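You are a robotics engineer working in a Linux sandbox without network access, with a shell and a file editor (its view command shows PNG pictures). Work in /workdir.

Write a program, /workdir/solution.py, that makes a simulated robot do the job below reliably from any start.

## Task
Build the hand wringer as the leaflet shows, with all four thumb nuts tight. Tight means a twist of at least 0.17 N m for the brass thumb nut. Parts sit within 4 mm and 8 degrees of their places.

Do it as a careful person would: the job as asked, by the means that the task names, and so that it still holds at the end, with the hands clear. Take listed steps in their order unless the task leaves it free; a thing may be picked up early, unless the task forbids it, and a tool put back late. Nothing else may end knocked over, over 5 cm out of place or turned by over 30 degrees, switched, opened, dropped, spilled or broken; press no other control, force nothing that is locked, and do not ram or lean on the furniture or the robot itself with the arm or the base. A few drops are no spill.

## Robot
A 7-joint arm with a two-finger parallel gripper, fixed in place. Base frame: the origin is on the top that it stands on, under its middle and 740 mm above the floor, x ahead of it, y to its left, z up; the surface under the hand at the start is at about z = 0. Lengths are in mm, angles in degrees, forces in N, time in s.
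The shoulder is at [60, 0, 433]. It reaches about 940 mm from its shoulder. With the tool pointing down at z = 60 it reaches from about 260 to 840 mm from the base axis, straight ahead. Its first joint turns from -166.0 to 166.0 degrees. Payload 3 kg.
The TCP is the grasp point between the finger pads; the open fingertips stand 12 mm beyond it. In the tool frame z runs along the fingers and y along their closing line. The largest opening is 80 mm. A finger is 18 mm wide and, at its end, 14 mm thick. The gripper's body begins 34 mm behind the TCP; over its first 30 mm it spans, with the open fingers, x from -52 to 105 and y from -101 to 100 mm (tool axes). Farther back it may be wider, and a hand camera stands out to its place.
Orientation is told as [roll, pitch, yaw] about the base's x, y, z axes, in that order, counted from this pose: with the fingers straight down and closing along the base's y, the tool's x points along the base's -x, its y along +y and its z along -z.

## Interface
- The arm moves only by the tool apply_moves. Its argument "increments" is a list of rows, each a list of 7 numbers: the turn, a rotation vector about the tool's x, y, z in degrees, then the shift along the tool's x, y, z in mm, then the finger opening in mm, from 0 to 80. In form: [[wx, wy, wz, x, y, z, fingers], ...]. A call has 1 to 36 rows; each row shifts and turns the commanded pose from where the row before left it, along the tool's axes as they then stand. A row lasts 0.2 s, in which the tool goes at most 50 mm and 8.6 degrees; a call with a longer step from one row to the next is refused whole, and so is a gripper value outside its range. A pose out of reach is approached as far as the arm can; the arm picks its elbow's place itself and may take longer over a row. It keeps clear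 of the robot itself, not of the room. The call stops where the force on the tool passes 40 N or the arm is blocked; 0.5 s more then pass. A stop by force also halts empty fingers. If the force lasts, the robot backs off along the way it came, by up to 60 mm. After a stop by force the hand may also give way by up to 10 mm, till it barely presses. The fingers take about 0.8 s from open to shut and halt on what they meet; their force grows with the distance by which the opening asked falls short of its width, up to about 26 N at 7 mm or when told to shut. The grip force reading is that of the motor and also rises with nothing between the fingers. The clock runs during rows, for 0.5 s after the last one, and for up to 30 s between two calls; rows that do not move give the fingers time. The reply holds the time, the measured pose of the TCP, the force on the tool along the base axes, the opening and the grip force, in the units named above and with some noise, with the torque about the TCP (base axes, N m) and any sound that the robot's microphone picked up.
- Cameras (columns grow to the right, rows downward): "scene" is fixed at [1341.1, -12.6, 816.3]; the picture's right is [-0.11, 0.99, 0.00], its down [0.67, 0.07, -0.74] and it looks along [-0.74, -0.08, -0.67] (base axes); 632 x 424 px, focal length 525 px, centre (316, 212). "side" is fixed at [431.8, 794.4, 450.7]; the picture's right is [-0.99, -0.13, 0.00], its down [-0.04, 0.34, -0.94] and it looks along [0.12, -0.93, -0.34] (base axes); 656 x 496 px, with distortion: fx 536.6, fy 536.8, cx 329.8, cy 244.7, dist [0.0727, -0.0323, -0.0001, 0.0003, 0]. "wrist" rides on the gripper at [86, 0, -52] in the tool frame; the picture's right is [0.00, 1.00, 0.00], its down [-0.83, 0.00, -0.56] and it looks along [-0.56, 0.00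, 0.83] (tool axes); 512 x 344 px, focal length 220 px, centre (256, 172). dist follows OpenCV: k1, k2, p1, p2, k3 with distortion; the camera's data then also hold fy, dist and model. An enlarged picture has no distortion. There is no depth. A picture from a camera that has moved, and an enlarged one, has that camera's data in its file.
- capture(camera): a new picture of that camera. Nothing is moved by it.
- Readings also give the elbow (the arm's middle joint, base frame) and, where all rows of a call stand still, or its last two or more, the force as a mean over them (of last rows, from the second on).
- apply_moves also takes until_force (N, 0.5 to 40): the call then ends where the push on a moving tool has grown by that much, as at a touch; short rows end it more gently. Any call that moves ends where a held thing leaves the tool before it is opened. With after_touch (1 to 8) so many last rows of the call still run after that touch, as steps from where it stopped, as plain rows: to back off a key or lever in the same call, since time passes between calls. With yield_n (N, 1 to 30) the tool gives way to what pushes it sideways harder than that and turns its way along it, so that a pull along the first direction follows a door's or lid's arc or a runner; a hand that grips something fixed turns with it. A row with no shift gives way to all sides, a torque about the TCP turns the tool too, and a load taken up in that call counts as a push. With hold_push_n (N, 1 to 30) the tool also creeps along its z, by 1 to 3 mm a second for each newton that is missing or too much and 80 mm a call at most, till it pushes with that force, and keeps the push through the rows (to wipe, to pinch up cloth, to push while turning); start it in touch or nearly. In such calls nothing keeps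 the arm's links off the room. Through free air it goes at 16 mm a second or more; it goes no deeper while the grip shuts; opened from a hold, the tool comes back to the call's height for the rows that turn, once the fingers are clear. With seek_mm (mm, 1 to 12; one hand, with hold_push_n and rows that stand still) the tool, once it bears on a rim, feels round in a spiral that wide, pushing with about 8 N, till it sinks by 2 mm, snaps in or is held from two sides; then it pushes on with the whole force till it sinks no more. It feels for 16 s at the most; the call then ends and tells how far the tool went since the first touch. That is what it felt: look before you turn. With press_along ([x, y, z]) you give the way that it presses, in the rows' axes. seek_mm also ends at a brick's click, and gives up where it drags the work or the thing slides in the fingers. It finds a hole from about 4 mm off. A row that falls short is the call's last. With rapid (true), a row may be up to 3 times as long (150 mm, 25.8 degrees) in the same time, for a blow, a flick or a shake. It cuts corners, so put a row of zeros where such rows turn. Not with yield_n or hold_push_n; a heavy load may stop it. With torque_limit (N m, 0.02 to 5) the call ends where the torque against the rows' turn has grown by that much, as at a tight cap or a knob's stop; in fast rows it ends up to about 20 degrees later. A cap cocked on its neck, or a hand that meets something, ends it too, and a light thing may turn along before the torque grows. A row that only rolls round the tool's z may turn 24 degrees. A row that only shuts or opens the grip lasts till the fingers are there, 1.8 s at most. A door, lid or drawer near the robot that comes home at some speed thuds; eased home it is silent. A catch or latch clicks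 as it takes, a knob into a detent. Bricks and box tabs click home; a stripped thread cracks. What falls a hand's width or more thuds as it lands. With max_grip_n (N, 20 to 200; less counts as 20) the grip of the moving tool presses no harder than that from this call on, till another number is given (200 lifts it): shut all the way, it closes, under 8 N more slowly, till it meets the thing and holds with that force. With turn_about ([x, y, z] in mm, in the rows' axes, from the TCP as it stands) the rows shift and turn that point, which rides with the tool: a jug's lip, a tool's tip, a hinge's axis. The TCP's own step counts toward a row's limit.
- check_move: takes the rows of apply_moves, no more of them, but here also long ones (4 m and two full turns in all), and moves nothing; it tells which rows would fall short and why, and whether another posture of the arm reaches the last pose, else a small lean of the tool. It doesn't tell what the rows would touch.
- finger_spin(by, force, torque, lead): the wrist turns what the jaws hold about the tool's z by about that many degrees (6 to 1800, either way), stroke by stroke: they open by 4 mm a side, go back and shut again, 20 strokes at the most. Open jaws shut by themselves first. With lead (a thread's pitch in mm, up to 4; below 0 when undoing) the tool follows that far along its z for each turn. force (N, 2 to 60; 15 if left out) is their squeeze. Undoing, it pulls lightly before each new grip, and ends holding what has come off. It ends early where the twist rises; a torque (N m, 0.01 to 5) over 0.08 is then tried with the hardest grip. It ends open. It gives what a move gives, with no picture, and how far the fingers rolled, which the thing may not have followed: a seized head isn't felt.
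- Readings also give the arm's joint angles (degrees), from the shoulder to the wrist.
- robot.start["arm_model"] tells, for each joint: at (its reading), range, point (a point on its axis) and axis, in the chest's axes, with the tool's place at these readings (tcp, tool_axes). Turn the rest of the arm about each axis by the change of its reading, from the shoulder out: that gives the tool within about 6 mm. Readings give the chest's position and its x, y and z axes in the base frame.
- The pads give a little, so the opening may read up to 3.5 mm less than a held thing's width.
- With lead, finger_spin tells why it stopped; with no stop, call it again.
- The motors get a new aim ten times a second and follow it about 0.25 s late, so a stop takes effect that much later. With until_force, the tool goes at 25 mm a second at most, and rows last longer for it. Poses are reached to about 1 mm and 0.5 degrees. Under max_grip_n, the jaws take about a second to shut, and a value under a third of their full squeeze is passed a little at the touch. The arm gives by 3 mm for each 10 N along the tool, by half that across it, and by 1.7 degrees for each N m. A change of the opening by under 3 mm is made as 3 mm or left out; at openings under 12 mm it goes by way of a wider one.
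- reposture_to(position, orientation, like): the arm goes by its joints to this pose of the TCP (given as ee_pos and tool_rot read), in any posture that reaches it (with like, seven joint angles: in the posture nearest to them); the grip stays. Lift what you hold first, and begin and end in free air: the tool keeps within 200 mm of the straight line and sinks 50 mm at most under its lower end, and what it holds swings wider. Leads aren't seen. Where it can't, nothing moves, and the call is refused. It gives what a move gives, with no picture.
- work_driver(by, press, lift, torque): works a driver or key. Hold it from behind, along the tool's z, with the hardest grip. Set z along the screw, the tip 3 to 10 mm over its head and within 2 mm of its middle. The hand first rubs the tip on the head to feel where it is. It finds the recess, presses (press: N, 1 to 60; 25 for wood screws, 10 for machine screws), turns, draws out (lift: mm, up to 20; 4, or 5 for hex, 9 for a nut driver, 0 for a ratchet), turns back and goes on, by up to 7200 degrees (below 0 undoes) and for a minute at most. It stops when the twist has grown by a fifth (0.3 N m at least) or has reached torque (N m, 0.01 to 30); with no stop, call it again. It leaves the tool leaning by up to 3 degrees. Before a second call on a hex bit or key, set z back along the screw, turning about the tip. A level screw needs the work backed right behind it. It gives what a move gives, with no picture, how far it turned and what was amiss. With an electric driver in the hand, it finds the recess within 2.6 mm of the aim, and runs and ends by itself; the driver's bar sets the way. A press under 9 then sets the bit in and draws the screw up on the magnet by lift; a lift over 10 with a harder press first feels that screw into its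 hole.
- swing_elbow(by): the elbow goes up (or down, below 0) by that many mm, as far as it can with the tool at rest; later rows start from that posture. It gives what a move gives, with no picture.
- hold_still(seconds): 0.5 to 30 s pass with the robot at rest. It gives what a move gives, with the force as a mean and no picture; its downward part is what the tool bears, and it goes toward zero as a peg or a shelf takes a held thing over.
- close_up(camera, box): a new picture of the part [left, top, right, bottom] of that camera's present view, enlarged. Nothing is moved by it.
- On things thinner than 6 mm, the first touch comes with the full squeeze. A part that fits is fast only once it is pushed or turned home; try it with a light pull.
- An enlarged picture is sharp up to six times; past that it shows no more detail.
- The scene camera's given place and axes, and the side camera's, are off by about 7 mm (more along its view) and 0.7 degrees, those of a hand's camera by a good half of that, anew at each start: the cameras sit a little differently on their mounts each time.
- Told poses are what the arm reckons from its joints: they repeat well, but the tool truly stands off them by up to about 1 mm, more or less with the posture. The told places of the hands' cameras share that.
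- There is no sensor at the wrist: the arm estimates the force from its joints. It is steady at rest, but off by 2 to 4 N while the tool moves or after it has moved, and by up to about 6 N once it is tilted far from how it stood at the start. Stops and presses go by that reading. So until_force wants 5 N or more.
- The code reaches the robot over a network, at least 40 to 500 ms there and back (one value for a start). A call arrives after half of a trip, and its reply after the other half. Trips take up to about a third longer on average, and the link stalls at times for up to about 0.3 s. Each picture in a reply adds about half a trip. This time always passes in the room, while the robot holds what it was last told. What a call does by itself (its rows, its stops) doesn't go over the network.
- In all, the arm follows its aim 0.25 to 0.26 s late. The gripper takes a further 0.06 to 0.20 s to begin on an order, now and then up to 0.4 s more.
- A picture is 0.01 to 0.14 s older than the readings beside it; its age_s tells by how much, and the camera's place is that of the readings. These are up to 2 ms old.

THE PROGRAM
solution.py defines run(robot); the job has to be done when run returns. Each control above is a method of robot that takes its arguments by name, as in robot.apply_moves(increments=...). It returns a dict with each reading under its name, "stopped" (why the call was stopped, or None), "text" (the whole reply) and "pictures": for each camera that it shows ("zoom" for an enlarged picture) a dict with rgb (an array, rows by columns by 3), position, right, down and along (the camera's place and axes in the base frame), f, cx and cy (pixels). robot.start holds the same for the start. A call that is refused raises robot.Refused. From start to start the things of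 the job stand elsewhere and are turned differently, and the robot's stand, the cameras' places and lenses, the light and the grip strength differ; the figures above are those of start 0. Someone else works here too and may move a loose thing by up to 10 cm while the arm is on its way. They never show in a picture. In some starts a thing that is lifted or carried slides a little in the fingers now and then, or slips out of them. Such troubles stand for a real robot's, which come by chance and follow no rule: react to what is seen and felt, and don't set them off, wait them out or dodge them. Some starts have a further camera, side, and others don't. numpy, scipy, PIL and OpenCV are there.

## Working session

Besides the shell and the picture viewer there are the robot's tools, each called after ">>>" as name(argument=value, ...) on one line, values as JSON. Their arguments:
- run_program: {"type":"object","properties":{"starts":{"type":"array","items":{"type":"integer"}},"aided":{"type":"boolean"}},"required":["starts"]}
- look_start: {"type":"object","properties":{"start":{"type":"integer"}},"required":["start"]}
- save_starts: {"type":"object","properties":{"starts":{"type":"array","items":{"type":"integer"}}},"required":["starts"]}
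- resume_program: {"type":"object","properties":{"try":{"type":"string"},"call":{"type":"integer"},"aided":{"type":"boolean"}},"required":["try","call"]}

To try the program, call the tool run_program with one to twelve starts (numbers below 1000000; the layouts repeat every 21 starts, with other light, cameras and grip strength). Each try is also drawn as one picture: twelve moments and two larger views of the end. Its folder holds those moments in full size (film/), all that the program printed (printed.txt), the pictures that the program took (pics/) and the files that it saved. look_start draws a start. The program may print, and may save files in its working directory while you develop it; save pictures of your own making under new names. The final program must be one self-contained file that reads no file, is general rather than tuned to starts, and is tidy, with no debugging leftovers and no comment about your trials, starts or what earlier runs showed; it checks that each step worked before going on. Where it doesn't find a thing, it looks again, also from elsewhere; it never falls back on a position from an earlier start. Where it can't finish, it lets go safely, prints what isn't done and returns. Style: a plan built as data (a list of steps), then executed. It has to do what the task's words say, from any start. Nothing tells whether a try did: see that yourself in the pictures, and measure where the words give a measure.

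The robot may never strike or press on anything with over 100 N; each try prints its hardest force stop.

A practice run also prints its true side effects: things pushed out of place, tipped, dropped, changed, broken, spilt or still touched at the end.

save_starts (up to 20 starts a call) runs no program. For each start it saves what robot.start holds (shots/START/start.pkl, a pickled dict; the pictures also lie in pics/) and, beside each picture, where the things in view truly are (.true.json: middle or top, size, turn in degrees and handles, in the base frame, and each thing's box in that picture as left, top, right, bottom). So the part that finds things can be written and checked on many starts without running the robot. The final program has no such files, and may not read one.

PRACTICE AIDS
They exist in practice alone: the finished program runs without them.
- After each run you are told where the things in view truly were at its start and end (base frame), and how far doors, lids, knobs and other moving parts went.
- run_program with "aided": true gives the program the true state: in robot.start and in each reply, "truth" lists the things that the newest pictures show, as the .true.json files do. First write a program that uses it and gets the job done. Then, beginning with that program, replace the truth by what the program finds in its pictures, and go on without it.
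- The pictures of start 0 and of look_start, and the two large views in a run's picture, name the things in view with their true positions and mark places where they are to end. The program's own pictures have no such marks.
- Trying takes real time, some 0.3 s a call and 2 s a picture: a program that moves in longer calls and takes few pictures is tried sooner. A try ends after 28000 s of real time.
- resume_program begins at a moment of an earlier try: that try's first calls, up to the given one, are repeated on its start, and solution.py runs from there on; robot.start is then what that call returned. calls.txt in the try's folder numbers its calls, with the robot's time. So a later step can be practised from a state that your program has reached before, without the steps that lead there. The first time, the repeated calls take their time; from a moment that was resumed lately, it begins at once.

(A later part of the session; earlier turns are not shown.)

```bash
cd /workdir; cat src/40_arm.py
```

```text
# ---------------------------------------------------------------- the arm

WRIST = (0, 0, -207)


class Arm:
    """The arm's kinematics, its readings and its moves; aim is the pose that it was last told."""

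    def __init__(self, robot):
        self.robot = robot
        model, start = robot.start["arm_model"], robot.start
        chest = pose(start["chest position"], np.array(start["chest axes"], float).T)
        self.at, self.points = np.array(model["at"], float), carry(chest, model["point"])
        self.axes = np.array(model["axis"], float) @ chest[:3, :3].T
        self.axes /= np.linalg.norm(self.axes, axis=1, keepdims=True)
        self.end = chest @ pose(model["tcp"], Rotation.from_matrix(np.array(model["tool_axes"], float).T).as_matrix())
        self.low, self.high = np.array(model["range"], float).T + [[2], [-2]]
        self.low[3], self.low[4], self.high[4] = 35, -100, 100
        self.mid_roll, self.opening = (self.low[6] + self.high[6]) / 2, 80.0
        self.read(start)

    def read(self, reply, aim=None):
        self.tool = pose(reply["ee_pos"], Rotation.from_euler("xyz", reply["tool_rot"], degrees=True).as_matrix() @ DOWN)
        self.joints, self.width = np.array(reply["joint angles"], float), reply["width"]
        self.aim = self.tool if aim is None or reply["stopped"] or apart(aim, self.tool)[0] > 10 else aim
        self.reply, self.at_rest = reply, False
        return reply["stopped"]

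    def forward(self, joints):
        """The tool's pose at these joint angles, and a point and the direction of each joint's axis."""
        turn, shift = np.eye(3), np.zeros(3)
        points, axes = np.zeros((7, 3)), np.zeros((7, 3))
        for k in range(7):
            points[k], axes[k] = turn @ self.points[k] + shift, turn @ self.axes[k]
            turn = turn @ spin(self.axes[k] * (joints[k] - self.at[k]))
            shift = points[k] - turn @ self.points[k]
        return pose(shift, turn) @ self.end, points, axes

    def solve(self, goal, joints):
        """Joint angles near the given ones that reach the goal with the elbow upright, or None; a straight wrist may lean a little."""
        def error(q):
            tool, points, axes = self.forward(q)
            turn = cv2.Rodrigues(goal[:3, :3] @ tool[:3, :3].T)[0].ravel()
            jacobian = np.radians(np.vstack([np.cross(axes, tool[:3, 3] - points).T, 300 * axes.T]))
            return np.r_[goal[:3, 3] - tool[:3, 3], 300 * turn], jacobian

        q, damping, stiffness = np.clip(joints, self.low, self.high), 0.3, np.array([1, 1, 1, 1, 4, 1, 1.0])
        q[0], q[2] = q[0] + q[2] * np.cos(np.radians(q[1])), 0
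        miss, jacobian = error(q)
        for _ in range(40):
            if miss @ miss < 0.01:
                return q
            free = np.array([1, 1, 0, 1, 1, 1, 1.0])
            for _ in range(3):
                J = jacobian * free
                step = np.linalg.solve(J.T @ J + np.diag(damping * stiffness), J.T @ miss)
                stuck = ((q <= self.low) & (step < 0)) | ((q >= self.high) & (step > 0))
                if not stuck.any():
                    break
                free[stuck] = 0
            trial = np.clip(q + step * min(1, 25 / (np.abs(step).max() + 1e-9)), self.low, self.high)
            new_miss, new_jacobian = error(trial)
            if new_miss @ new_miss < 0.99 * miss @ miss:
                q, miss, jacobian, damping = trial, new_miss, new_jacobian, max(damping / 4, 1e-3)
            elif damping > 100:
                break
            else:
                damping *= 20
        return q if np.linalg.norm(miss[:3]) < 0.2 and np.linalg.norm(miss[3:]) < 10 else None

    def posture(self, goal):
        """Joint angles that reach the goal with the elbow upright, or None."""
        wrist = carry(goal, WRIST) - self.points[0]
        bearing = np.degrees(np.arctan2(wrist[1], wrist[0]))
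        roll = self.mid_roll + wrap(bearing - np.degrees(np.arctan2(-goal[0, 1], goal[1, 1])) - self.mid_roll)
        return self.solve(goal, np.array([bearing, 25, 0, 115, 0, 40, roll]))

    def at_ease(self, joints):
        """Whether every joint has some play left."""
        return np.minimum(joints - self.low, self.high - joints).min() > 5

    def balls(self, joints):
        """The centres of balls of LINK_RADIUS that cover the elbow and the forearm."""
        _, points, axes = self.forward(joints)
        forearm = [points[4] - along * axes[4] for along in (0, 70, 140, 210, 280)]
        return np.array([points[3], points[5] + 55 * axes[5], points[5] - 55 * axes[5], *forearm])

    def height(self, joints):
        """How high the elbow or the forearm stands."""
        return self.balls(joints)[:, 2].max()

    def slide(self, goal, mm=40.0, opening=None, **options):
        """Moves the tool straight to the goal, mm a row; returns why it was stopped, if it was."""
        self.opening = self.opening if opening is None else float(opening)
        distance, angle = apart(self.aim, goal)
        count = int(max(distance / mm, angle / min(8, mm / 3))) + 1
        poses = [between(self.aim, goal, k / count) for k in range(count + 1)]
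        steps = [inverse(a) @ b for a, b in zip(poses, poses[1:])]
        rows = [[*spin_of(step).tolist(), *step[:3, 3].tolist(), self.opening] for step in steps]
        for k in range(0, count, 36):
            if self.read(self.robot.apply_moves(increments=rows[k:k + 36], **options), poses[min(k + 36, count)]):
                break
        return self.reply["stopped"]

    def swing(self, joints):
        """Moves to a posture by the joints, or where that is refused by short slides; returns why it was stopped, if it was."""
        start, goal = self.joints, self.forward(joints)[0]
        angles = Rotation.from_matrix(goal[:3, :3] @ DOWN).as_euler("xyz", degrees=True)
        with contextlib.suppress(self.robot.Refused):
            return self.read(self.robot.reposture_to(position=goal[:3, 3].tolist(), orientation=angles.tolist(),
                                                     like=joints.tolist()), goal)
        for posture in np.linspace(start, joints, int(np.abs(joints - start).max() / 15) + 2)[1:]:
            tool = self.forward(posture)[0]
            if self.slide(tool, 15) or apart(self.tool, tool)[0] > 10:
                return self.reply["stopped"] or "it fell short"
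        return None

    def seek(self):
        """Feels round for a hole below, pressing lightly, and sinks into it."""
        self.read(self.robot.apply_moves(increments=[[0, 0, 0, 0, 0, 0, self.opening]] * 5, hold_push_n=8, seek_mm=5,
                                         press_along=(-self.tool[2, :3]).tolist()))

    def drag(self, shift):
        """Moves the tool by a shift while it presses down lightly."""
        self.slide(shifted(self.tool, shift), 3, hold_push_n=7, press_along=(-self.tool[2, :3]).tolist())
        self.aim = self.tool

    def roll(self, *strokes, wait=True):
        """Rolls the tool about its z, for each stroke by so many degrees with the jaws at its opening, or on their way to it."""
        rows = []
        for degrees, self.opening in strokes:
            count, still = int(abs(degrees) / 23.5) + 1, [0, 0, 0, 0, 0, 0, self.opening]
            rows += [still] * wait + [[0, 0, degrees / count, 0, 0, 0, self.opening]] * count + [still] * 2
        return self.read(self.robot.apply_moves(increments=rows), self.aim @ flat(0, 0, 0, sum(s[0] for s in strokes)))

    def resists(self, torque):
        """Shuts the jaws and rolls the tool a little; tells whether this torque stopped it at once."""
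        self.jaws(0)
        self.settle()
        start = self.tool
        stopped = self.read(self.robot.apply_moves(increments=[[0, 0, 3, 0, 0, 0, 0]] * 8, torque_limit=torque))
        return bool(stopped) and apart(start, self.tool)[1] < 10

    def settle(self):
        if not self.at_rest:
            self.read(self.robot.hold_still(seconds=0.5), self.aim)
            self.at_rest = True

    def jaws(self, opening):
        self.opening = float(opening)
        self.read(self.robot.apply_moves(increments=[[0, 0, 0, 0, 0, 0, self.opening]]), self.aim)


# ---------------------------------------------------------------- what stands where, and ways between

LINK_RADIUS = 66.0
HEADROOM = 785.0  # the elbow stays this low, for the shelf over the bench
SHELF = 110.0  # and a raised wrist goes no farther than this behind the frame
WALL = 260.0


class Scene:
    """The things that are known, and how far the arm keeps from them."""

    def __init__(self, arm, things):
        self.arm, self.things = arm, list(things)

    def all_of(self, kind):
        return [thing for thing in self.things if thing.kind is kind]

    @property
    def frame(self):
        return self.all_of(FRAME)[0]

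    def loose(self, kind):
        return [thing for thing in self.all_of(kind) if thing.seat is None]

    def add(self, thing):
        """Notes a thing; the rack lies under the two rollers, with its y toward the top roller."""
        self.things.append(thing)
        rollers = [roller for kind in ROLLERS for roller in self.loose(kind) if roller.racked]
        if thing.racked and self.all_of(RACK):
            rack = self.all_of(RACK)[0]
            places = [thing.place @ flat(0, side * ROLLER_PITCH / 2, -thing.kind.rest, yaw) for side in SIDES for yaw in ALONG]
            rack.place = min(places, key=lambda place: sum(apart(place, rack.place)))
        elif len(rollers) == 2 and not self.all_of(RACK):
            crank, top = (roller.place for roller in rollers)
            side = np.sign((inverse(top) @ crank)[1, 3])
            self.things.append(Thing(RACK, levelled(top @ flat(0, side * ROLLER_PITCH / 2, 0, 90 + 90 * side), 0)))

    def riders(self):
        """The rack and the rollers on it."""
        return [*self.all_of(RACK), *(roller for kind in ROLLERS[::-1] for roller in self.loose(kind) if roller.racked)]

    def strewn(self):
        """The loose parts that are not on the rack."""
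        return [thing for thing in self.things if thing.kind.grips and thing.seat is None and not thing.racked]

    def move(self, thing, place):
        """Notes a new place of a thing, and of what lies on it or under it."""
        motion, riders = place @ inverse(thing.place), self.riders()
        for other in riders if thing in riders else [thing]:
            other.place = motion @ other.place

    def move_frame(self, place):
        self.frame.place = place
        for thing in self.things:
            if thing.seat is not None:
                thing.place = place @ thing.seat

    def look_alikes(self, view, kind):
        """The pixels of a view that known things take up which may show a kind's colour."""
        mask = np.zeros(view.rgb.shape[:2], bool)
        for thing in self.things:
            if thing.kind.colour is kind.colour or thing.kind in (STAND, LEAFLET) or (thing.kind, kind) == (CRANK_ROLLER, BOARD):
                mask |= view.silhouette(thing.kind.shape, thing.place, 1)
        return mask

    def distance(self, points):
        """How far each point keeps from the things and from the table."""
        return np.min([points[:, 2]] + [t.kind.shape.distance(carry(inverse(t.place), points)) for t in self.things], 0)

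    def gap(self, shape, place, skip=(), table=True):
        """How far a body keeps from the things and from the table, up to 30 mm."""
        gap = min(30.0, carry(place, shape.hull)[:, 2].min()) if table else 30.0
        into = inverse(place)
        for thing in self.things:
            if thing not in skip and gap > -1:
                gap = shape.gap(thing.kind.shape, into @ thing.place, gap)
        return gap

    def elbow_room(self, joints):
        """How far the elbow and the forearm keep from the table, the stand, the frame, the leaflet and the wall behind it."""
        balls = self.arm.balls(joints)
        gaps = [balls[:, 2].min() - 20, STAND.shape.distance(balls[1:5]).min() + 12]
        gaps += [FRAME.shape.distance(carry(inverse(frame.place), balls[1:5])).min() for frame in self.all_of(FRAME)]
        for leaflet in self.all_of(LEAFLET):
            points = carry(inverse(leaflet.place), balls)
            gaps += [LEAFLET.shape.distance(points).min(), WALL - points[:, 1].max()]
        return min(gaps) - LINK_RADIUS

    def clearance(self, joints, opening, load=None):
        """How far the arm, the hand and the load keep from everything."""
        tool, skip = self.arm.forward(joints)[0], [load.thing] if load else []
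        gap = min(self.elbow_room(joints), self.gap(hand_shape(round(opening)), tool, skip))
        return min(gap, self.gap(load.thing.kind.shape, tool @ load.in_hand, skip)) if load else gap

    def climb(self, joints, height, room):
        """Postures on a way of straight lines from this one up to the height, or None; room tells a posture's clearance."""
        arm = self.arm
        tool = arm.forward(joints)[0]
        outward = unit((tool[:3, 3] - arm.points[0]) * (1, 1, 0))
        rise, wanted = (height - tool[2, 3]) * Z, min(10, room(joints) - 1)
        bends = [(), (rise / 3,), (rise * 2 / 3,), (-60 * tool[:3, 2],), (40 * outward,), (80 * outward,)]
        rolls = (0, 45 * np.sign(arm.mid_roll - joints[6])) if abs(arm.mid_roll - joints[6]) > 90 else (0,)
        for roll, bend, out in itertools.product(rolls, bends, (0, 40, 80, 130)):
            if bend and bend[0] @ outward > out + 1:
                continue
            top = shifted(tool, rise + out * outward) @ flat(0, 0, 0, roll)
            corners, postures = [tool, *(shifted(tool, shift) for shift in bend), top], [joints]
            for a, b in zip(corners, corners[1:]):
                count, q = int(apart(a, b)[0] / 12) + 1, postures[-1]
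                for k in range(count):
                    q = arm.solve(between(a, b, (k + 1) / count), q)
                    if q is None or room(q) < wanted:
                        break
                else:
                    postures.append(q)
                    continue
                break
            else:
                return postures
        return None

    def route(self, goal, opening, load=None):
        """A way to the goal posture: postures to slide up through, and postures to swing to and slide down through."""
        arm = self.arm

        def room(joints):
            return self.clearance(joints, opening, load)

        @functools.cache
        def column(end, height):
            joints = (arm.joints, goal)[end]
            if not height:
                return [joints] if room(joints) > 14 else None
            return self.climb(joints, height, room) if arm.forward(joints)[0][2, 3] < height - 20 else None

        def swing_is_free(a, b, sag):
            floor = min(arm.forward(a)[0][2, 3], arm.forward(b)[0][2, 3]) - sag
            count = int(np.abs((b - a) * (1, 1, 1, 1, 0.6, 0.6, 0.4)).max() / 1.5) + 2
            ends = np.array([room(a), room(b)])
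            for share in sorted(np.arange(1, count) / count, key=lambda s: abs(s - 0.5)):
                joints = a + share * (b - a)
                wanted = min(22, (ends - 2 + count * np.array([share, 1 - share])).min())
                if arm.forward(joints)[0][2, 3] < floor or arm.height(joints) > HEADROOM + 4 or room(joints) < wanted:
                    return False
            return True

        pairs = sorted(itertools.product((0, 215, 290, 370), repeat=2), key=lambda pair: (max(pair), sum(pair)))
        for sag, heights in itertools.product((40, 120), pairs):
            up, down = column(0, heights[0]), column(1, heights[1])
            if up and down and swing_is_free(up[-1], down[-1], sag):
                return up[1:], down[::-1]
        return None
```

```bash
cd /workdir; cat src/50_eyes.py
```

```text
# ---------------------------------------------------------------- finding things

FOUND = 0.4  # the score from which a fit counts
LIKELY = 0.3  # the same, for a thing that is known to be there
SURE = 0.55  # the same, for a thing that may be anywhere
CERTAIN = 0.65  # the same, for a thing that is taken as found on the strength of one picture
LYING = (3, 3, 0.7, 0.2, 0.2, 5)  # how far a thing that lies flat may be off its guessed place, in mm and degrees
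SEATED = (2, 2, 3, 2, 2, 3)
HELD = (0.7, 0.4, 0.4, 0.5, 0.7, 0.7)
SLID = (3, 0.4, 3, 0.7, 5, 0.7)


def blobs(mask):
    """The pixels of each patch of a mask, the largest first."""
    count, labels = cv2.connectedComponents(cv2.morphologyEx(mask.astype(np.uint8), cv2.MORPH_OPEN, np.ones((3, 3))))
    return sorted((np.argwhere(labels == k)[:, ::-1] for k in range(1, count)), key=len, reverse=True)


def fits(shape, views, guesses, shifts, step, sigma, pivot=np.eye(4), count=5):
    """Scores and places of a shape that lies at one of the guesses, moved by one of the shifts.

    sigma tells how it may then still move, about pivot in its own frame. Further views may be a little off the first.
    """
    def to_camera(x, k):
        return shifted(intos[k] @ guess @ pivot @ twist(x) @ back, np.r_[x[4 + 2 * k:6 + 2 * k], 0] if k else 0)

    intos, back = [inverse(view.camera) for view in views], inverse(pivot)
    yield 0.0, guesses[0]
    for guess in search(shape, views, guesses, shifts, step, count):
        x, share = adjust(shape, views, to_camera, np.r_[sigma, [0.5, 0.5] * (len(views) - 1)], 2.5 * step)
        place = guess @ pivot @ twist(x) @ back
        core = carry(place, shape.core)
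        colours = np.concatenate([view.at(view.fill, core[view.shows(core)]) for view in views])
        yield share * min(1.0, 0.5 + (colours.mean() if len(colours) else 0.5)), place


def best_fit(shape, view, *arguments):
    return max(fits(shape, [view], *arguments), key=lambda fit: fit[0])


def fit_along(kind, view, fit, sigma, pivot):
    """A fit, or a clearly better one farther along a long part, whose sides fit wherever it lies along them."""
    if not kind.grips or kind.size < 60:
        return fit
    shifts = grid([100], 2) * fit[1][:3, np.ptp(kind.shape.corners, axis=0).argmax()]
    farther = best_fit(kind.shape, view, [fit[1]], shifts, 2, sigma, pivot)
    return farther if farther[0] > max(fit[0] + 0.15, SURE) else fit


def fit_lying(kind, view, place, spread, turn, sigma=LYING):
    """Fits a thing that has kept its tilt, up to spread mm and turn degrees off the place."""
    step, upright = max(1.0, kind.size / 70, spread / 20), abs(place[2, 2]) > 0.99
    turns = grid([min(turn, kind.period / 2) if upright else turn], np.degrees(3 * step / kind.size))[:, 0]
    guesses = [turned(place, angle * Z, carry(place, kind.shape.middle)) for angle in turns]
    pivot = pose(turn=place[:3, :3].T)
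    return fit_along(kind, view, best_fit(kind.shape, view, guesses, grid((spread, spread, 0), step), step, sigma, pivot), sigma, pivot)


def carve(kind, views, point, scene):
    """Where the room is that a kind's colour takes up near a point in all the views, and its longest direction; or None."""
    reach, votes = 0.6 * kind.size + 15, []
    points = point + grid((reach, reach, max(36, 0.6 * reach)), max(1.5, kind.size / 60))
    points = points[(points[:, 2] > 0) & (sum(view.at(view.fill, points) > 0.5 for view in views) > 1)]
    for view in views:
        known = view.at(scene.look_alikes(view, kind), points) | ~view.shows(points)
        votes.append(np.where(known, 0.1, view.at(view.fill, points) + 0.03))
    weights = np.prod(votes, 0)
    if (weights > 0.05).sum() < 10:
        return None
    for _ in range(5):
        near = weights * np.exp(-(np.linalg.norm(points - point, axis=1) / (0.7 * kind.size)) ** 4)
        point = np.average(points, 0, near)
    return point, np.linalg.eigh(np.cov(points.T, aweights=near))[1][:, -1]


def fit_tumbled(kind, views, point, axis, scene):
    """Fits a thing that lies in any attitude at about this point, or along this axis if it is long."""
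    def doubt(place):
        """The toll for a place in which the thing would float, stick in another or be hidden for the most part."""
        misfit = max(scene.gap(shape, place), -scene.gap(shape, place, scene.strewn() + scene.riders()))
        shown = max(view.shows(carry(place, shape.core)).mean() for view in views)
        return 0.06 * np.clip(misfit - 1, 0, 4) + max(0, 0.6 - shown)

    def best(guesses):
        sigma = (4, 4, 4, 10 if kind.flip else 0.01, 10, 10 if kind.period else 0.01)
        return max(((score - doubt(place), place) for score, place in fits(shape, views, guesses, shifts, step, sigma, pivot, 14)),
                   key=lambda fit: fit[0])

    shape, step, pivot = kind.shape, max(1.5, kind.size / 50), pose(kind.shape.middle)
    if kind.size > 100:
        ends = np.degrees([(np.arctan2(a * axis[1], a * axis[0]), -np.arcsin(a * axis[2])) for a in SIDES])
        turns = [spin(yaw * Z) @ spin(tilt * Y) @ spin(roll * X) for end in ends[:1 + (kind.period == 360)]
                 for yaw, tilt in end + grid((3, 3), 3) for roll in grid([min(kind.flip / 2, 90)], 22.5)[:, 0]]
        shifts = grid((8 * step, 2 * step, 3 * step), step) @ np.array([axis, np.cross(Z, axis), Z])
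    else:
        yaws = np.arange(0, 360, 15 if kind.size < 50 else 10)
        turns = [spin(yaw * Z) for yaw in yaws[yaws <= kind.period]]
        turns += [turn @ spin(180 * X) for turn in turns if kind.flip == 360]
        turns += [spin(yaw * Z) @ spin(tilt * spin(way * Z) @ X) for yaw in yaws
                  for tilt in np.arange(30, min(kind.flip / 2, 150) + 1, 30) for way in range(0, kind.period or 1, 30)]
        shifts = grid((4 * step, 4 * step, 2 * step), step)
    guesses = [pose(point - step * Z, turn) @ inverse(pivot) for turn in turns]
    guesses = [shifted(guess, max(0, step - carry(guess, shape.hull)[:, 2].min()) * Z) for guess in guesses]
    score, place = best(guesses)
    if kind is TRAY:  # upturned, it shows no edges that it would not show upright
        score_over, over = best([turned(place, 180 * place[:3, 0], carry(place, shape.middle))])
        return (score_over, over) if score_over > score + 0.18 else (score, place)
    return score, place


def settled(kind, place):
    """The place of a thing, set right where it all but lies on a face on the table or in the rack."""
    shape, face = kind.shape, np.abs(place[2, :3]).argmax()
    up = place[:3, face] * np.sign(place[2, face])
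    level = turned(place, np.degrees(np.cross(up, Z)), carry(place, shape.middle))
    for drop in (carry(level, shape.hull)[:, 2].min(), *[level[2, 3] - kind.rest] * bool(kind.rest)):
        if np.abs(carry(shifted(level, -drop * Z) - place, shape.hull)).max() < 2.5:
            return shifted(level, -drop * Z)
    return place


def overview(picture):
    """The places of the frame and of the leaflet in a picture of the whole bench; None for one that is not found.

    Seen from before the leaflet, the frame's x points to the right.
    """
    view = View(picture)
    view.table = np.median(view.hues, (0, 1))
    view.cover([(STAND.shape, np.eye(4)), (shoulder_shape(), np.eye(4))])
    view.fill = view.likeness(GREEN)
    for blob in blobs(view.fill > 0.5)[:2]:
        guess = flat(*view.on_level(blob.mean(0), 30)[:2])
        score, frame = fit_lying(FRAME, view, guess, 50, 90, (8, 8, 5, 0.3, 0.3, 4))
        if score > FOUND:
            break
    else:
        return None, None
    light, window = np.ascontiguousarray(view.hues[..., 2]), np.ones((int(view.f / 45) | 1,) * 2, np.uint8)
    around = grid((200, 100, 0), 25)
    table = np.median(view.sample(light, view.project(carry(frame, around[np.abs(around[:, 0]) > 140]))[None]))
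    paper = cv2.morphologyEx(light, cv2.MORPH_CLOSE, window)
    view.fill = cv2.blur(((paper > table + 0.2) & (paper - cv2.erode(light, window) > 0.25)).astype(np.float32), window.shape)
    guesses = [frame @ flat(0, 0, 0, side) @ flat(0, 200, 0, yaw) for side in (0, 180) for yaw in range(-40, 41, 4)]
    score, leaflet = best_fit(LEAFLET.shape, view, guesses, grid((300, 300, 0), 12), 12, (10, 10, 5, 0.5, 0.5, 4))
    if (inverse(frame) @ leaflet)[1, 3] < 0:
        frame = frame @ flat(0, 0, 0, 180)
    if score < SURE or FRAME.shape.gap(LEAFLET.shape, inverse(frame) @ leaflet, 20) < 10:
        return levelled(frame, 0), None
    return levelled(frame, 0), levelled(frame, 0) @ levelled(inverse(frame) @ leaflet, 0)


class Eyes:
    """The camera on the hand: lens is its told pose in the tool's frame, mount the correction to it."""

    def __init__(self, robot, arm, scene):
        self.robot, self.arm, self.scene = robot, arm, scene
        self.wide = View(robot.start["pictures"]["wrist"])
        self.lens, self.mount = inverse(arm.tool) @ self.wide.told, np.eye(4)
        self.table = None

    def picture(self, points=None):
        """A new picture, enlarged to the points if there are any."""
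        self.arm.settle()
        if points is None:
            return View(self.robot.capture(camera="wrist")["pictures"]["wrist"], self.mount)
        size = self.wide.size
        pixels = np.clip(self.wide.pixels(carry(inverse(self.arm.tool @ self.lens @ self.mount), points)), 0, size)
        half = np.clip((np.ptp(pixels, axis=0) / size).max(), 0.17, 1) * size / 2
        middle = np.clip((pixels.min(0) + pixels.max(0)) / 2, half, size - half)
        reply = self.robot.close_up(camera="wrist", box=np.r_[middle - half, middle + half].tolist())
        return View(reply["pictures"]["zoom"], self.mount)

    def bodies(self, *skip):
        """All that can hide something from the camera."""
        fingers = (hand_shape(round(self.arm.width), False), self.arm.tool)
        return [fingers] + [(thing.kind.shape, thing.place) for thing in self.scene.things if thing not in skip]

    def expect(self, thing, view):
        """Prepares a view for fitting the thing."""
        if view.table is None:
            view.gauge(self.table, [(thing.kind.shape, thing.place), *self.bodies()[1:]])
        view.fill = view.likeness(thing.kind.colour)
        view.cover(self.bodies(thing))
        return view

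    def close_view(self, thing, margin):
        """A new picture of a thing and a margin round it, prepared for fitting the thing."""
        corners = thing.kind.shape.corners
        return self.expect(thing, self.picture(carry(thing.place, corners + margin * np.sign(corners - corners.mean(0)))))

    def share_seen(self, points, tool, skip, load):
        """How much of the points the camera would see with the tool at a pose."""
        camera = tool @ self.lens @ self.mount
        bodies = [(hand_shape(round(self.arm.width), False), tool)] + self.bodies(*skip, load and load.thing)[1:]
        if load:
            bodies.append((load.thing.kind.shape, tool @ load.in_hand))
        inside = self.wide.inside(self.wide.pixels(carry(inverse(camera), points)), 10)
        return (inside & in_sight(points, camera[:3, 3], bodies)).mean()

    def viewpoints(self, points, distance, skip, load, best_pitch):
        """Postures that show the points from this distance, the best first; with a load, the camera may look past it."""
        camera, target, found = self.lens @ self.mount, (points.min(0) + points.max(0)) / 2, []
        bearing = np.degrees(np.arctan2(*(target - self.arm.points[0])[1::-1]))
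        for pitch, turn, aside in itertools.product((20, 0, 35, -15), range(0, 360, 30), (0, 0.6, -0.6) if load else (0,)):
            axes = spin((bearing + turn) * Z) @ DOWN @ spin(pitch * Y)
            eye = target - distance * axes @ camera[:3, :3] @ unit(Z + aside * X)
            tool = pose(eye - axes @ camera[:3, 3], axes)
            wrist = carry(inverse(self.scene.frame.place) @ tool, WRIST)
            joints = self.arm.posture(tool) if tool[2, 3] > 125 and wrist[1] < SHELF else None
            if joints is None or not self.arm.at_ease(joints) or self.scene.clearance(joints, self.arm.width, load) < 22:
                continue
            cost = abs(pitch - best_pitch) / 200 + np.abs(joints - self.arm.joints).sum() / 2000
            found.append((cost - self.share_seen(points, tool, skip, load), joints))
        return [joints for _, joints in sorted(found, key=lambda pair: pair[0])]

    def learn_table(self, view):
        """Takes the table's hues from around the frame."""
        around = grid((200, 130, 0), 10)
        pixels = view.project(carry(self.scene.frame.place, around[(np.abs(around) > (150, 95, 0)).any(1)]))
        self.table = np.median(view.sample(view.hues, pixels[view.inside(pixels)][None])[0], 0)

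    def calibrate(self, views):
        """Finds the camera's mount and the frame's place from several views of the frame; tells how well they fit."""
        def to_camera(x, k):
            return inverse(views[k].camera @ twist(x[:6])) @ frame @ twist(x[6:])

        def misses(x):
            return np.concatenate([x / sigma] + [0.3 * (views[k].pixels(carry(to_camera(x, k), points)) - pixels).ravel()
                                                 for k, points, pixels in sightings])

        frame, sigma, sightings = self.scene.frame.place, np.array([5, 5, 5, 0.6, 0.6, 0.6, 10, 10, 0.1, 0.02, 0.02, 3]), []
        for k, view in enumerate(views):
            view.gauge(self.table, [])
            view.fill = view.likeness(GREEN)
            score, place = best_fit(FRAME.shape, view, [frame], grid((18, 18, 12), 2), 2, (5, 5, 5, 1, 1, 1.5))
            points, pixels, _ = view.outline(FRAME.shape, inverse(view.camera) @ place)
            if score > FOUND:
                sightings.append((k, points[::20], pixels[::20]))
        rough = least_squares(misses, np.zeros(12), loss="soft_l1").x
        x, share = adjust(FRAME.shape, views, lambda x, k: to_camera(rough + x, k), sigma, 1.5)
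        self.mount = self.mount @ twist((rough + x)[:6])
        self.scene.move_frame(levelled(frame @ twist((rough + x)[6:]), 0))
        return share

    def locate(self, thing, spread, turn, view=None):
        """Looks for a thing near its place; returns the score and the place, with the height and the tilt as they were."""
        view = self.expect(thing, view) if view else self.close_view(thing, spread + 2)
        score, place = fit_lying(thing.kind, view, thing.place, spread, turn)
        before, after = (carry(T, thing.kind.shape.middle) for T in (thing.place, place))
        yaw = yaw_of(place @ inverse(thing.place))
        return score, shifted(turned(thing.place, yaw * Z, before), (after - before) * (1, 1, 0))

    def identify(self, kinds, overall, blob):
        """The best score for one of these kinds at a blob of a picture, and the thing if it lies there in full view."""
        patches = [overall.on_level(blob, kind.rest + 8) for kind in kinds]
        middles = [(points.min(0) + points.max(0)) / 2 for points in patches]
        span, size = np.ptp(patches[0], axis=0).max() / 2, max(kind.size for kind in kinds)
        view = self.picture(middles[0] + grid((1, 1, 0), 1) * (span + 0.25 * size + 6))
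        fits = [(*self.locate(Thing(kind, flat(x, y, kind.rest)), max(8, 0.2 * kind.size, span - 0.4 * kind.size), 180, view), kind)
                for kind, (x, y, _) in zip(kinds, middles)]
        score, place, kind = max(fits, key=lambda fit: fit[0])
        clear = self.scene.gap(kind.shape, place, self.scene.all_of(RACK), table=False) > -2
        whole = view.shows(carry(place, kind.shape.skin)).mean() > 0.8
        return score * clear, Thing(kind, place) if score > CERTAIN and clear and whole else None

    def spot(self, view, missing):
        """Adds the missing things that lie in a view as they were laid out; returns the points that stay in doubt."""
        doubts = [np.zeros((0, 3))]
        for colour in (BLUE, WOOD, PALE, GREEN, RED, BRASS, BLACK):
            mask = view.likeness(colour) > 0.5
            while kinds := [kind for kind in missing() if kind.colour is colour]:
                view.cover(self.bodies())
                for shape, place in self.bodies()[1:]:
                    mask &= ~view.silhouette(shape, place, 1)
                blob = next(iter(blobs(mask)), None)
                if blob is None:
                    break
                mask[blob[:, 1], blob[:, 0]] = False
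                points, size = view.on_level(blob, kinds[0].rest + 8), kinds[0].size
                width, length = sorted(cv2.minAreaRect(points[:, :2].astype(np.float32))[1])
                ragged = size > 100 and len(blob) < 0.45 * np.prod(cv2.minAreaRect(blob.astype(np.float32))[1])
                if ragged or not (7 < width < 100 and 0.25 * size < length < 1.3 * size + 50) or view.shows(points).mean() < 0.6:
                    continue
                whole = view.inside(blob, 3).all() and np.linalg.norm(points - view.camera[:3, 3], axis=1).min() < 560
                score, thing = self.identify(kinds, view, blob) if whole else (FOUND, None)
                if thing:
                    self.scene.add(thing)
                elif score > LIKELY:
                    doubts.append(points)
        view.cover(self.bodies())
        return np.vstack(doubts)

    def suspects(self, view, kind):
        """The points at which a lost thing may lie: where a view shows its colour, and not on a known thing."""
        eye = view.camera[:3, 3]
        for blob in blobs((view.likeness(kind.colour) > 0.5) & ~self.scene.look_alikes(view, kind)):
            ray = unit(view.on_level(blob.mean(0), 0) - eye)
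            points = eye + np.arange(20, 620, 3)[:, None] * ray
            hits = points[self.scene.distance(points) < 0]
            if len(hits) and in_sight(hits[:1], eye, self.bodies()[:1])[0]:
                sides = np.sort(cv2.minAreaRect(blob.astype(np.float32))[1]) + 1
                width, length = sides * carry(inverse(view.camera), hits[0])[2] / view.f
                if width > 7 and 0.4 * kind.size < length < 1.4 * kind.size + 20 and len(blob) > 0.4 * sides.prod():
                    yield hits[0] - 12 * ray

    def in_hand(self, load, spread):
        """Fits the held part, which may have slid and swung between the jaws; returns the score and its pose in them.

        A picture hardly tells how far off the part is: unless it has clearly slid, it keeps its distance.
        """
        view = self.close_view(load.thing, spread + 2)
        shape, size, tool = load.thing.kind.shape, load.thing.kind.size, view.told @ inverse(self.lens)
        step, pivot, into = max(0.8, size / 160), inverse(load.in_hand), inverse(view.camera) @ tool
        swings = grid([2.5 * spread * min(1, 60 / size)], np.degrees(3 * step / size))[:, 0]
        guesses = [tool @ twist((0, 0, 0, 0, angle, 0)) @ load.in_hand for angle in swings]
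        stayed = best_fit(shape, view, [tool @ load.in_hand], np.zeros((1, 3)), step, HELD, pivot)
        slid = best_fit(shape, view, guesses, grid((spread, 0, spread), step) @ tool[:3, :3].T, step, SLID, pivot)
        slid = fit_along(load.thing.kind, view, slid, SLID, pivot)
        score, motion = stayed[0], inverse(tool) @ stayed[1] @ pivot
        if slid[0] > stayed[0] + 0.04:
            score, motion = slid[0], inverse(tool) @ slid[1] @ pivot
            start = np.r_[motion[:3, 3], spin_of(motion)]
            motion = twist(adjust(shape, [view], lambda x, _: into @ twist(x) @ load.in_hand, SLID, 0, start)[0])
        middle = carry(load.in_hand, shape.corners.mean(0))
        shift, ray = carry(motion, middle) - middle, unit(carry(motion, middle) - inverse(into)[:3, 3])
        if np.linalg.norm(np.cross(shift, ray)) < 1.3 and abs(shift @ ray) < 5.5:
            motion = shifted(motion, -0.9 * (shift @ ray) * ray)
        return score, motion @ load.in_hand

    def frame_near(self, x, span, spread):
        """Fits the frame by its piece round x, as it shows from here; returns the score and its place."""
        frame, skin = self.scene.frame, FRAME.shape.skin
        view = self.expect(frame, self.picture(carry(frame.place, skin[np.abs(skin[:, 0] - x) < span] * (1.05, 1.05, 1))))
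        return best_fit(FRAME.shape, view, [levelled(frame.place, 0)], grid((spread, spread, 0), 1), 1, (2, 2, 1, 0.1, 0.1, 0.3))

    def seated(self, thing):
        """Fits a part that is in its seat or a little over it; returns the score and how far it is off, in mm and degrees.

        Up to 2 mm along the line of sight are put down to the picture.
        """
        view = self.close_view(thing, 16)
        score, place = best_fit(thing.kind.shape, view, [shifted(thing.place, 4 * Z)], grid((2, 2, 7), 1), 1, SEATED)
        ray = unit((place - view.camera)[:3, 3])
        return score, *apart(thing.place, shifted(place, np.clip((thing.place - place)[:3, 3] @ ray, -2, 2) * ray))
```

```bash
cd /workdir; cat debug.py; cat dbg.py
```

```text
# ================================================================ DEBUG (not in the final program)
import pickle, time, traceback, os, sys
np.set_printoptions(precision=2, suppress=True, linewidth=170)
KINDS = {k.name: k for k in (FRAME, RACK, LEAFLET, STAND, TRAY, LOWER_BLOCK, UPPER_BLOCK, CRANK_ROLLER, TOP_ROLLER, BUFFER, YOKE, NUT, BOARD)}
class D:
    calls = 0; truths = []; n = 0; log = []; job = None; pic = None; quiet = 0; f = None
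def say(*a):
    if D.f is None: D.f = open('trace.txt', 'w')
    print(f'[{D.calls}]', *a, file=D.f, flush=True)
class Tap:
    def __init__(s, robot): s.r = robot; s.start = robot.start; s.Refused = robot.Refused
    def __getattr__(s, name):
        fn = getattr(s.r, name)
        def call(**k):
            D.calls += 1
            r = fn(**k)
            if r.get('truth') and name in ('capture', 'close_up'): D.truths.append((D.calls, r['truth']))
            if name in ('capture', 'close_up'): D.pic = 0 if D.pic is None else D.pic + 1
            elif name != 'hold_still':
                say('  ', name, len(k.get('increments', ())), k.get('until_force', ''), 't%.0f' % r['t'], np.array(r['ee_pos']), np.array(r['tool_rot']), 'F', np.array(r['wrist_force']), *(('T%.3f' % r['wrist_torque'][2],) if 'torque_limit' in k else ()), 'w', r['width'], 'g', r['gripper_force'], 'q', np.array(r['joint angles']).round().astype(int), (r['stopped'] or '').split('; the commanded')[0], r['text'][r['text'].find('fingers rolled'):].replace('\n', ' ')[:40] if name == 'finger_spin' else '', ' '.join(l for l in r['text'].split('\n') if 'sound' in l.lower() or 'short' in l.lower()))
            return r
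        return call
def dump(job):
    e, a = job.eyes, job.arm
    return dict(arm={k: v for k, v in vars(a).items() if k not in ('robot', 'reply')}, things=[(t.kind.name, t.place, t.seat) for t in job.scene.things],
                eyes=dict(lens=e.lens, mount=e.mount, table=e.table), wide=dict(f=e.wide.f, centre=e.wide.centre, size=e.wide.size),
                job={k: v for k, v in vars(job).items() if k not in ('robot', 'arm', 'scene', 'eyes', 'planner', 'load', 'built')}, calls=D.calls,
                built={PLAN.index(s): job.scene.things.index(t) for s, t in job.built.items()})
def restore(robot, st):
    job = Job.__new__(Job); job.robot = robot; job.load = job.trouble = None; vars(job).update(st['job'])
    a = job.arm = Arm.__new__(Arm); vars(a).update(st['arm']); a.robot = robot; a.mid_roll = (a.low[6] + a.high[6]) / 2
    if robot is not None and 'ee_pos' in robot.start: a.read(robot.start, a.aim)
    job.scene = Scene(a, [Thing(KINDS[n], p, s) for n, p, s in st['things']])
    e = job.eyes = Eyes.__new__(Eyes); vars(e).update(st['eyes']); e.robot, e.arm, e.scene = robot, a, job.scene
    e.wide = View.__new__(View); vars(e.wide).update(st['wide'])
    job.built = {PLAN[k]: job.scene.things[i] for k, i in st.get('built', {}).items()}
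    job.planner = Planner(a, job.scene); D.calls = st['calls']
    return job
_best_fit = best_fit
def overlay(view, shape, place, text):
    im = (255 * (np.ascontiguousarray(view.rgb[:, :, ::-1]) / 255.) ** 0.75).astype(np.uint8)
    for u in view.outline(shape, inverse(view.camera) @ place)[1]: cv2.circle(im, tuple(int(v) for v in np.round(u * 16)), 10, (255, 0, 255), -1, cv2.LINE_AA, 4)
    cv2.putText(im, text, (4, 14), 0, 0.5, (0, 255, 255), 1); return im
def best_fit(shape, view, guesses, *a, **k):
    t0 = time.time(); score, place = _best_fit(shape, view, guesses, *a, **k); views = [view]
    name = next(n for n, kk in KINDS.items() if kk.shape is shape)
    g = guesses[len(guesses) // 2]; d = inverse(g) @ place
    say('fit', D.n, name, 'pic', D.pic, 'score %.2f' % score, 'at', place[:3, 3], 'yaw %.1f' % yaw_of(place), *(('up', place[2, :3]) if len(views) > 1 else ('d', d[:3, 3], spin_of(d))), '%.1fs' % (time.time() - t0))
    os.makedirs('fits', exist_ok=True); cv2.imwrite('fits/%03d.jpg' % D.n, np.hstack([overlay(v, shape, place, '%d %s %.2f' % (D.n, name, score)) for v in views]))
    if len(views) == 1:
        D.log.append(dict(args=(guesses, a, k), n=D.n, name=name, pic=D.pic, score=score, place=place, guess=g, told=view.told, camera=view.camera,
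                      covers=[(next((n for n, kk in KINDS.items() if kk.shape is s), 'hand'), p) for s, p in view.covers], width=D.job.arm.width if D.job else 0,
                      table=D.job.eyes.table if D.job else None))
    D.n += 1
    return score, place
_tumbled, _carve = fit_tumbled, carve
def carve(kind, views, point, scene):
    vs = [dict(rgb=v.rgb, f=v.f, centre=v.centre, camera=v.camera, table=v.table.astype(np.float16), width=D.job.arm.width, covers=[(next((n for n, kk in KINDS.items() if kk.shape is s), 'hand'), p) for s, p in v.covers]) for v in views]
    pickle.dump(dict(kind=kind.name, views=vs, point=point), open('exam%03d_%d.pkl' % (D.n, D.calls), 'wb'))
    r = _carve(kind, views, point, scene)
    if r is None: say('examine', kind.name, 'nothing at', point)
    return r
def fit_tumbled(kind, views, point, *a):
    t0 = time.time(); r = _tumbled(kind, views, point, *a)
    say('examine', D.n, kind.name, len(views), 'score %.2f' % r[0], carry(r[1], kind.shape.middle).round(1), 'up', r[1][2, :3], '%.0fs' % (time.time() - t0))
    for t in (D.truths[-1][1] if D.truths else []):
        if np.linalg.norm(np.array(t['centre']) - point) < 5 + kind.size / 4: say('   truth', t['name'], t['centre'], 'tilt', t.get('tilt'))
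    os.makedirs('fits', exist_ok=True); cv2.imwrite('fits/%03d.jpg' % D.n, np.hstack([overlay(v, kind.shape, r[1], '%d %s %.2f' % (D.n, kind.name, r[0])) for v in views])); D.n += 1
    return r
_cal = Eyes.calibrate
def cal(self, views):
    r = _cal(self, views); say('calibrate', len(views), 'share %.2f' % r, 'mount', self.mount[:3, 3], spin_of(self.mount), 'frame', self.scene.frame.place[:3, 3], yaw_of(self.scene.frame.place)); return r
Eyes.calibrate = cal
_init = Setback.__init__
def sb(self, *a): _init(self, *a); say('SETBACK', *a)
Setback.__init__ = sb
_seated = Eyes.seated
def seated(self, thing):
    r = _seated(self, thing); say('inspect', thing.kind.name, np.array(r)); return r
Eyes.seated = seated
def print(*a, **k):
    if 'file' in k: __builtins__['print'](*a, **k) if isinstance(__builtins__, dict) else __builtins__.print(*a, **k)
    else: sys.stdout.write('[%d s%s] %s\n' % (D.calls, getattr(D, 'k', ''), ' '.join(map(str, a))[:400]))
INJECT = float(os.environ.get('INJ', INJ))
_lift, _tighten = Job.lift, Job.tighten
D.drops = collections.Counter()
def lift(self):
    _lift(self)
    if not INJECT or D.drops[D.k] or D.rng.random() > INJECT: return
    D.drops[D.k] += 1; arm, rng = self.arm, D.rng
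    up = rng.choice([0, 10, 30, 60, 100]); side = np.r_[rng.normal(size=2), 0]
    over = rng.random() < 0.15 and self.load.grip in PLAN[D.k].kind.grips
    if over:
        put = min(self.planner.puts(PLAN[D.k], self.load.grip, [self.load.thing]), key=lambda p: p.cost, default=None)
        if put: self.travel(put.joints); self.move(shifted(arm.tool, 12 * side)); up = 0
    if up: self.move(shifted(arm.tool, up * Z))
    w = arm.width + 3.5; step = arm.tool[:3, :3].T @ (side * (0 if up == 0 else 2.5) + 6 * Z); rv = rng.normal(size=3) * (1.0 if up else 0.3)
    rows = [[*rv.tolist(), *step.tolist(), o] for o in (0, w, w + 1, w + 1, w + 1)] + [[0, 0, 0, 0, 0, 0, 0]] * 3
    say('INJECT', self.load.thing.kind.name, 'up', up, 'over', over); print('inject', self.load.thing.kind.name, up, 'over' * bool(over))
    arm.read(self.robot.apply_moves(increments=rows))
    if arm.width > 3: arm.jaws(w + 5); arm.jaws(0)
    arm.jaws(0); self.check(None)
Job.lift = lift
def tighten(self, step):
    if not INJECT: return _tighten(self, step)
Job.tighten = tighten
_resists = Arm.resists
def resists(self, torque):
    r = _resists(self, torque); t1 = self.reply['wrist_torque'][2]; self.settle(); say('twist', r, t1, self.reply['wrist_torque'][2], 'g', self.reply['gripper_force']); return r
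Arm.resists = resists
_itw = Planner.in_the_way
def itw(self, *a):
    pickle.dump(dump(D.job), open(f'stateR{D.calls}.pkl', 'wb')); r = _itw(self, *a); say('in_the_way', r and r.kind.name); return r
if __name__ != 'x' and UPTO != 99: Planner.in_the_way = itw
_run = run
def run(robot):
    tap = Tap(robot); t0 = time.time(); D.rng = np.random.default_rng(int(robot.start['pictures']['wrist']['rgb'].sum()) if robot.start.get('pictures', {}).get('wrist') else 0)
    try:
        if RESUME:
            job = D.job = restore(tap, pickle.load(open(f'/workdir/runs/{RESUME[0]}/state{RESUME[1]}.pkl', 'rb')))
        else:
            job = D.job = Job(tap)
            if not job.persist(job.orient): return
        for k in range(RESUME[1] if RESUME else 0, UPTO + 1):
            if k == len(PLAN): job.persist(job.finish); print('DONE'); break
            pickle.dump(dump(job), open(f'state{k}.pkl', 'wb')); step = PLAN[k]; D.k = k
            if k == UPTO: break
            say('STEP', k, step, 'real %.0f' % (time.time() - t0))
            if not (job.persist(job.fit, step) and (not step.thread or job.persist(job.tighten, step))): print('GAVE UP'); job.persist(job.finish); break
    except Exception:
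        say(traceback.format_exc()); print(traceback.format_exc()[-300:])
    finally:
        pickle.dump(D.log, open('log.pkl', 'wb')); pickle.dump(D.truths, open('truths.pkl', 'wb')); print('calls', D.calls, 'real %.0f' % (time.time() - t0))
exec(open('/workdir/dev.py').read())
UPTO,RESUME,INJ=99,None,0
import os
os.makedirs('/workdir/v',exist_ok=True); os.chdir('/workdir/v')
exec(open('/workdir/debug.py').read())
def say(*a): print(*a)
def state(run,k):
    D.job=restore(None,pickle.load(open(f'/workdir/runs/{run}/state{k}.pkl','rb'))); return D.job
def log(run): return pickle.load(open(f'/workdir/runs/{run}/log.pkl','rb'))
def logged(run,e):
    v=View(pic(run,e['pic']+offset(run))); v.told=e['told']; v.camera=e['camera']
    v.covers=[(hand_shape(round(e['width']),False) if n=='hand' else KINDS[n].shape,p) for n,p in e['covers']]; return v

import functools
@functools.cache
def offset(run):
    e=next(e for e in log(run) if e['pic'] is not None)
    return next(o for o in range(4) if np.allclose(pic(run,e['pic']+o)['position'],e['told'][:3,3],atol=0.02))
```

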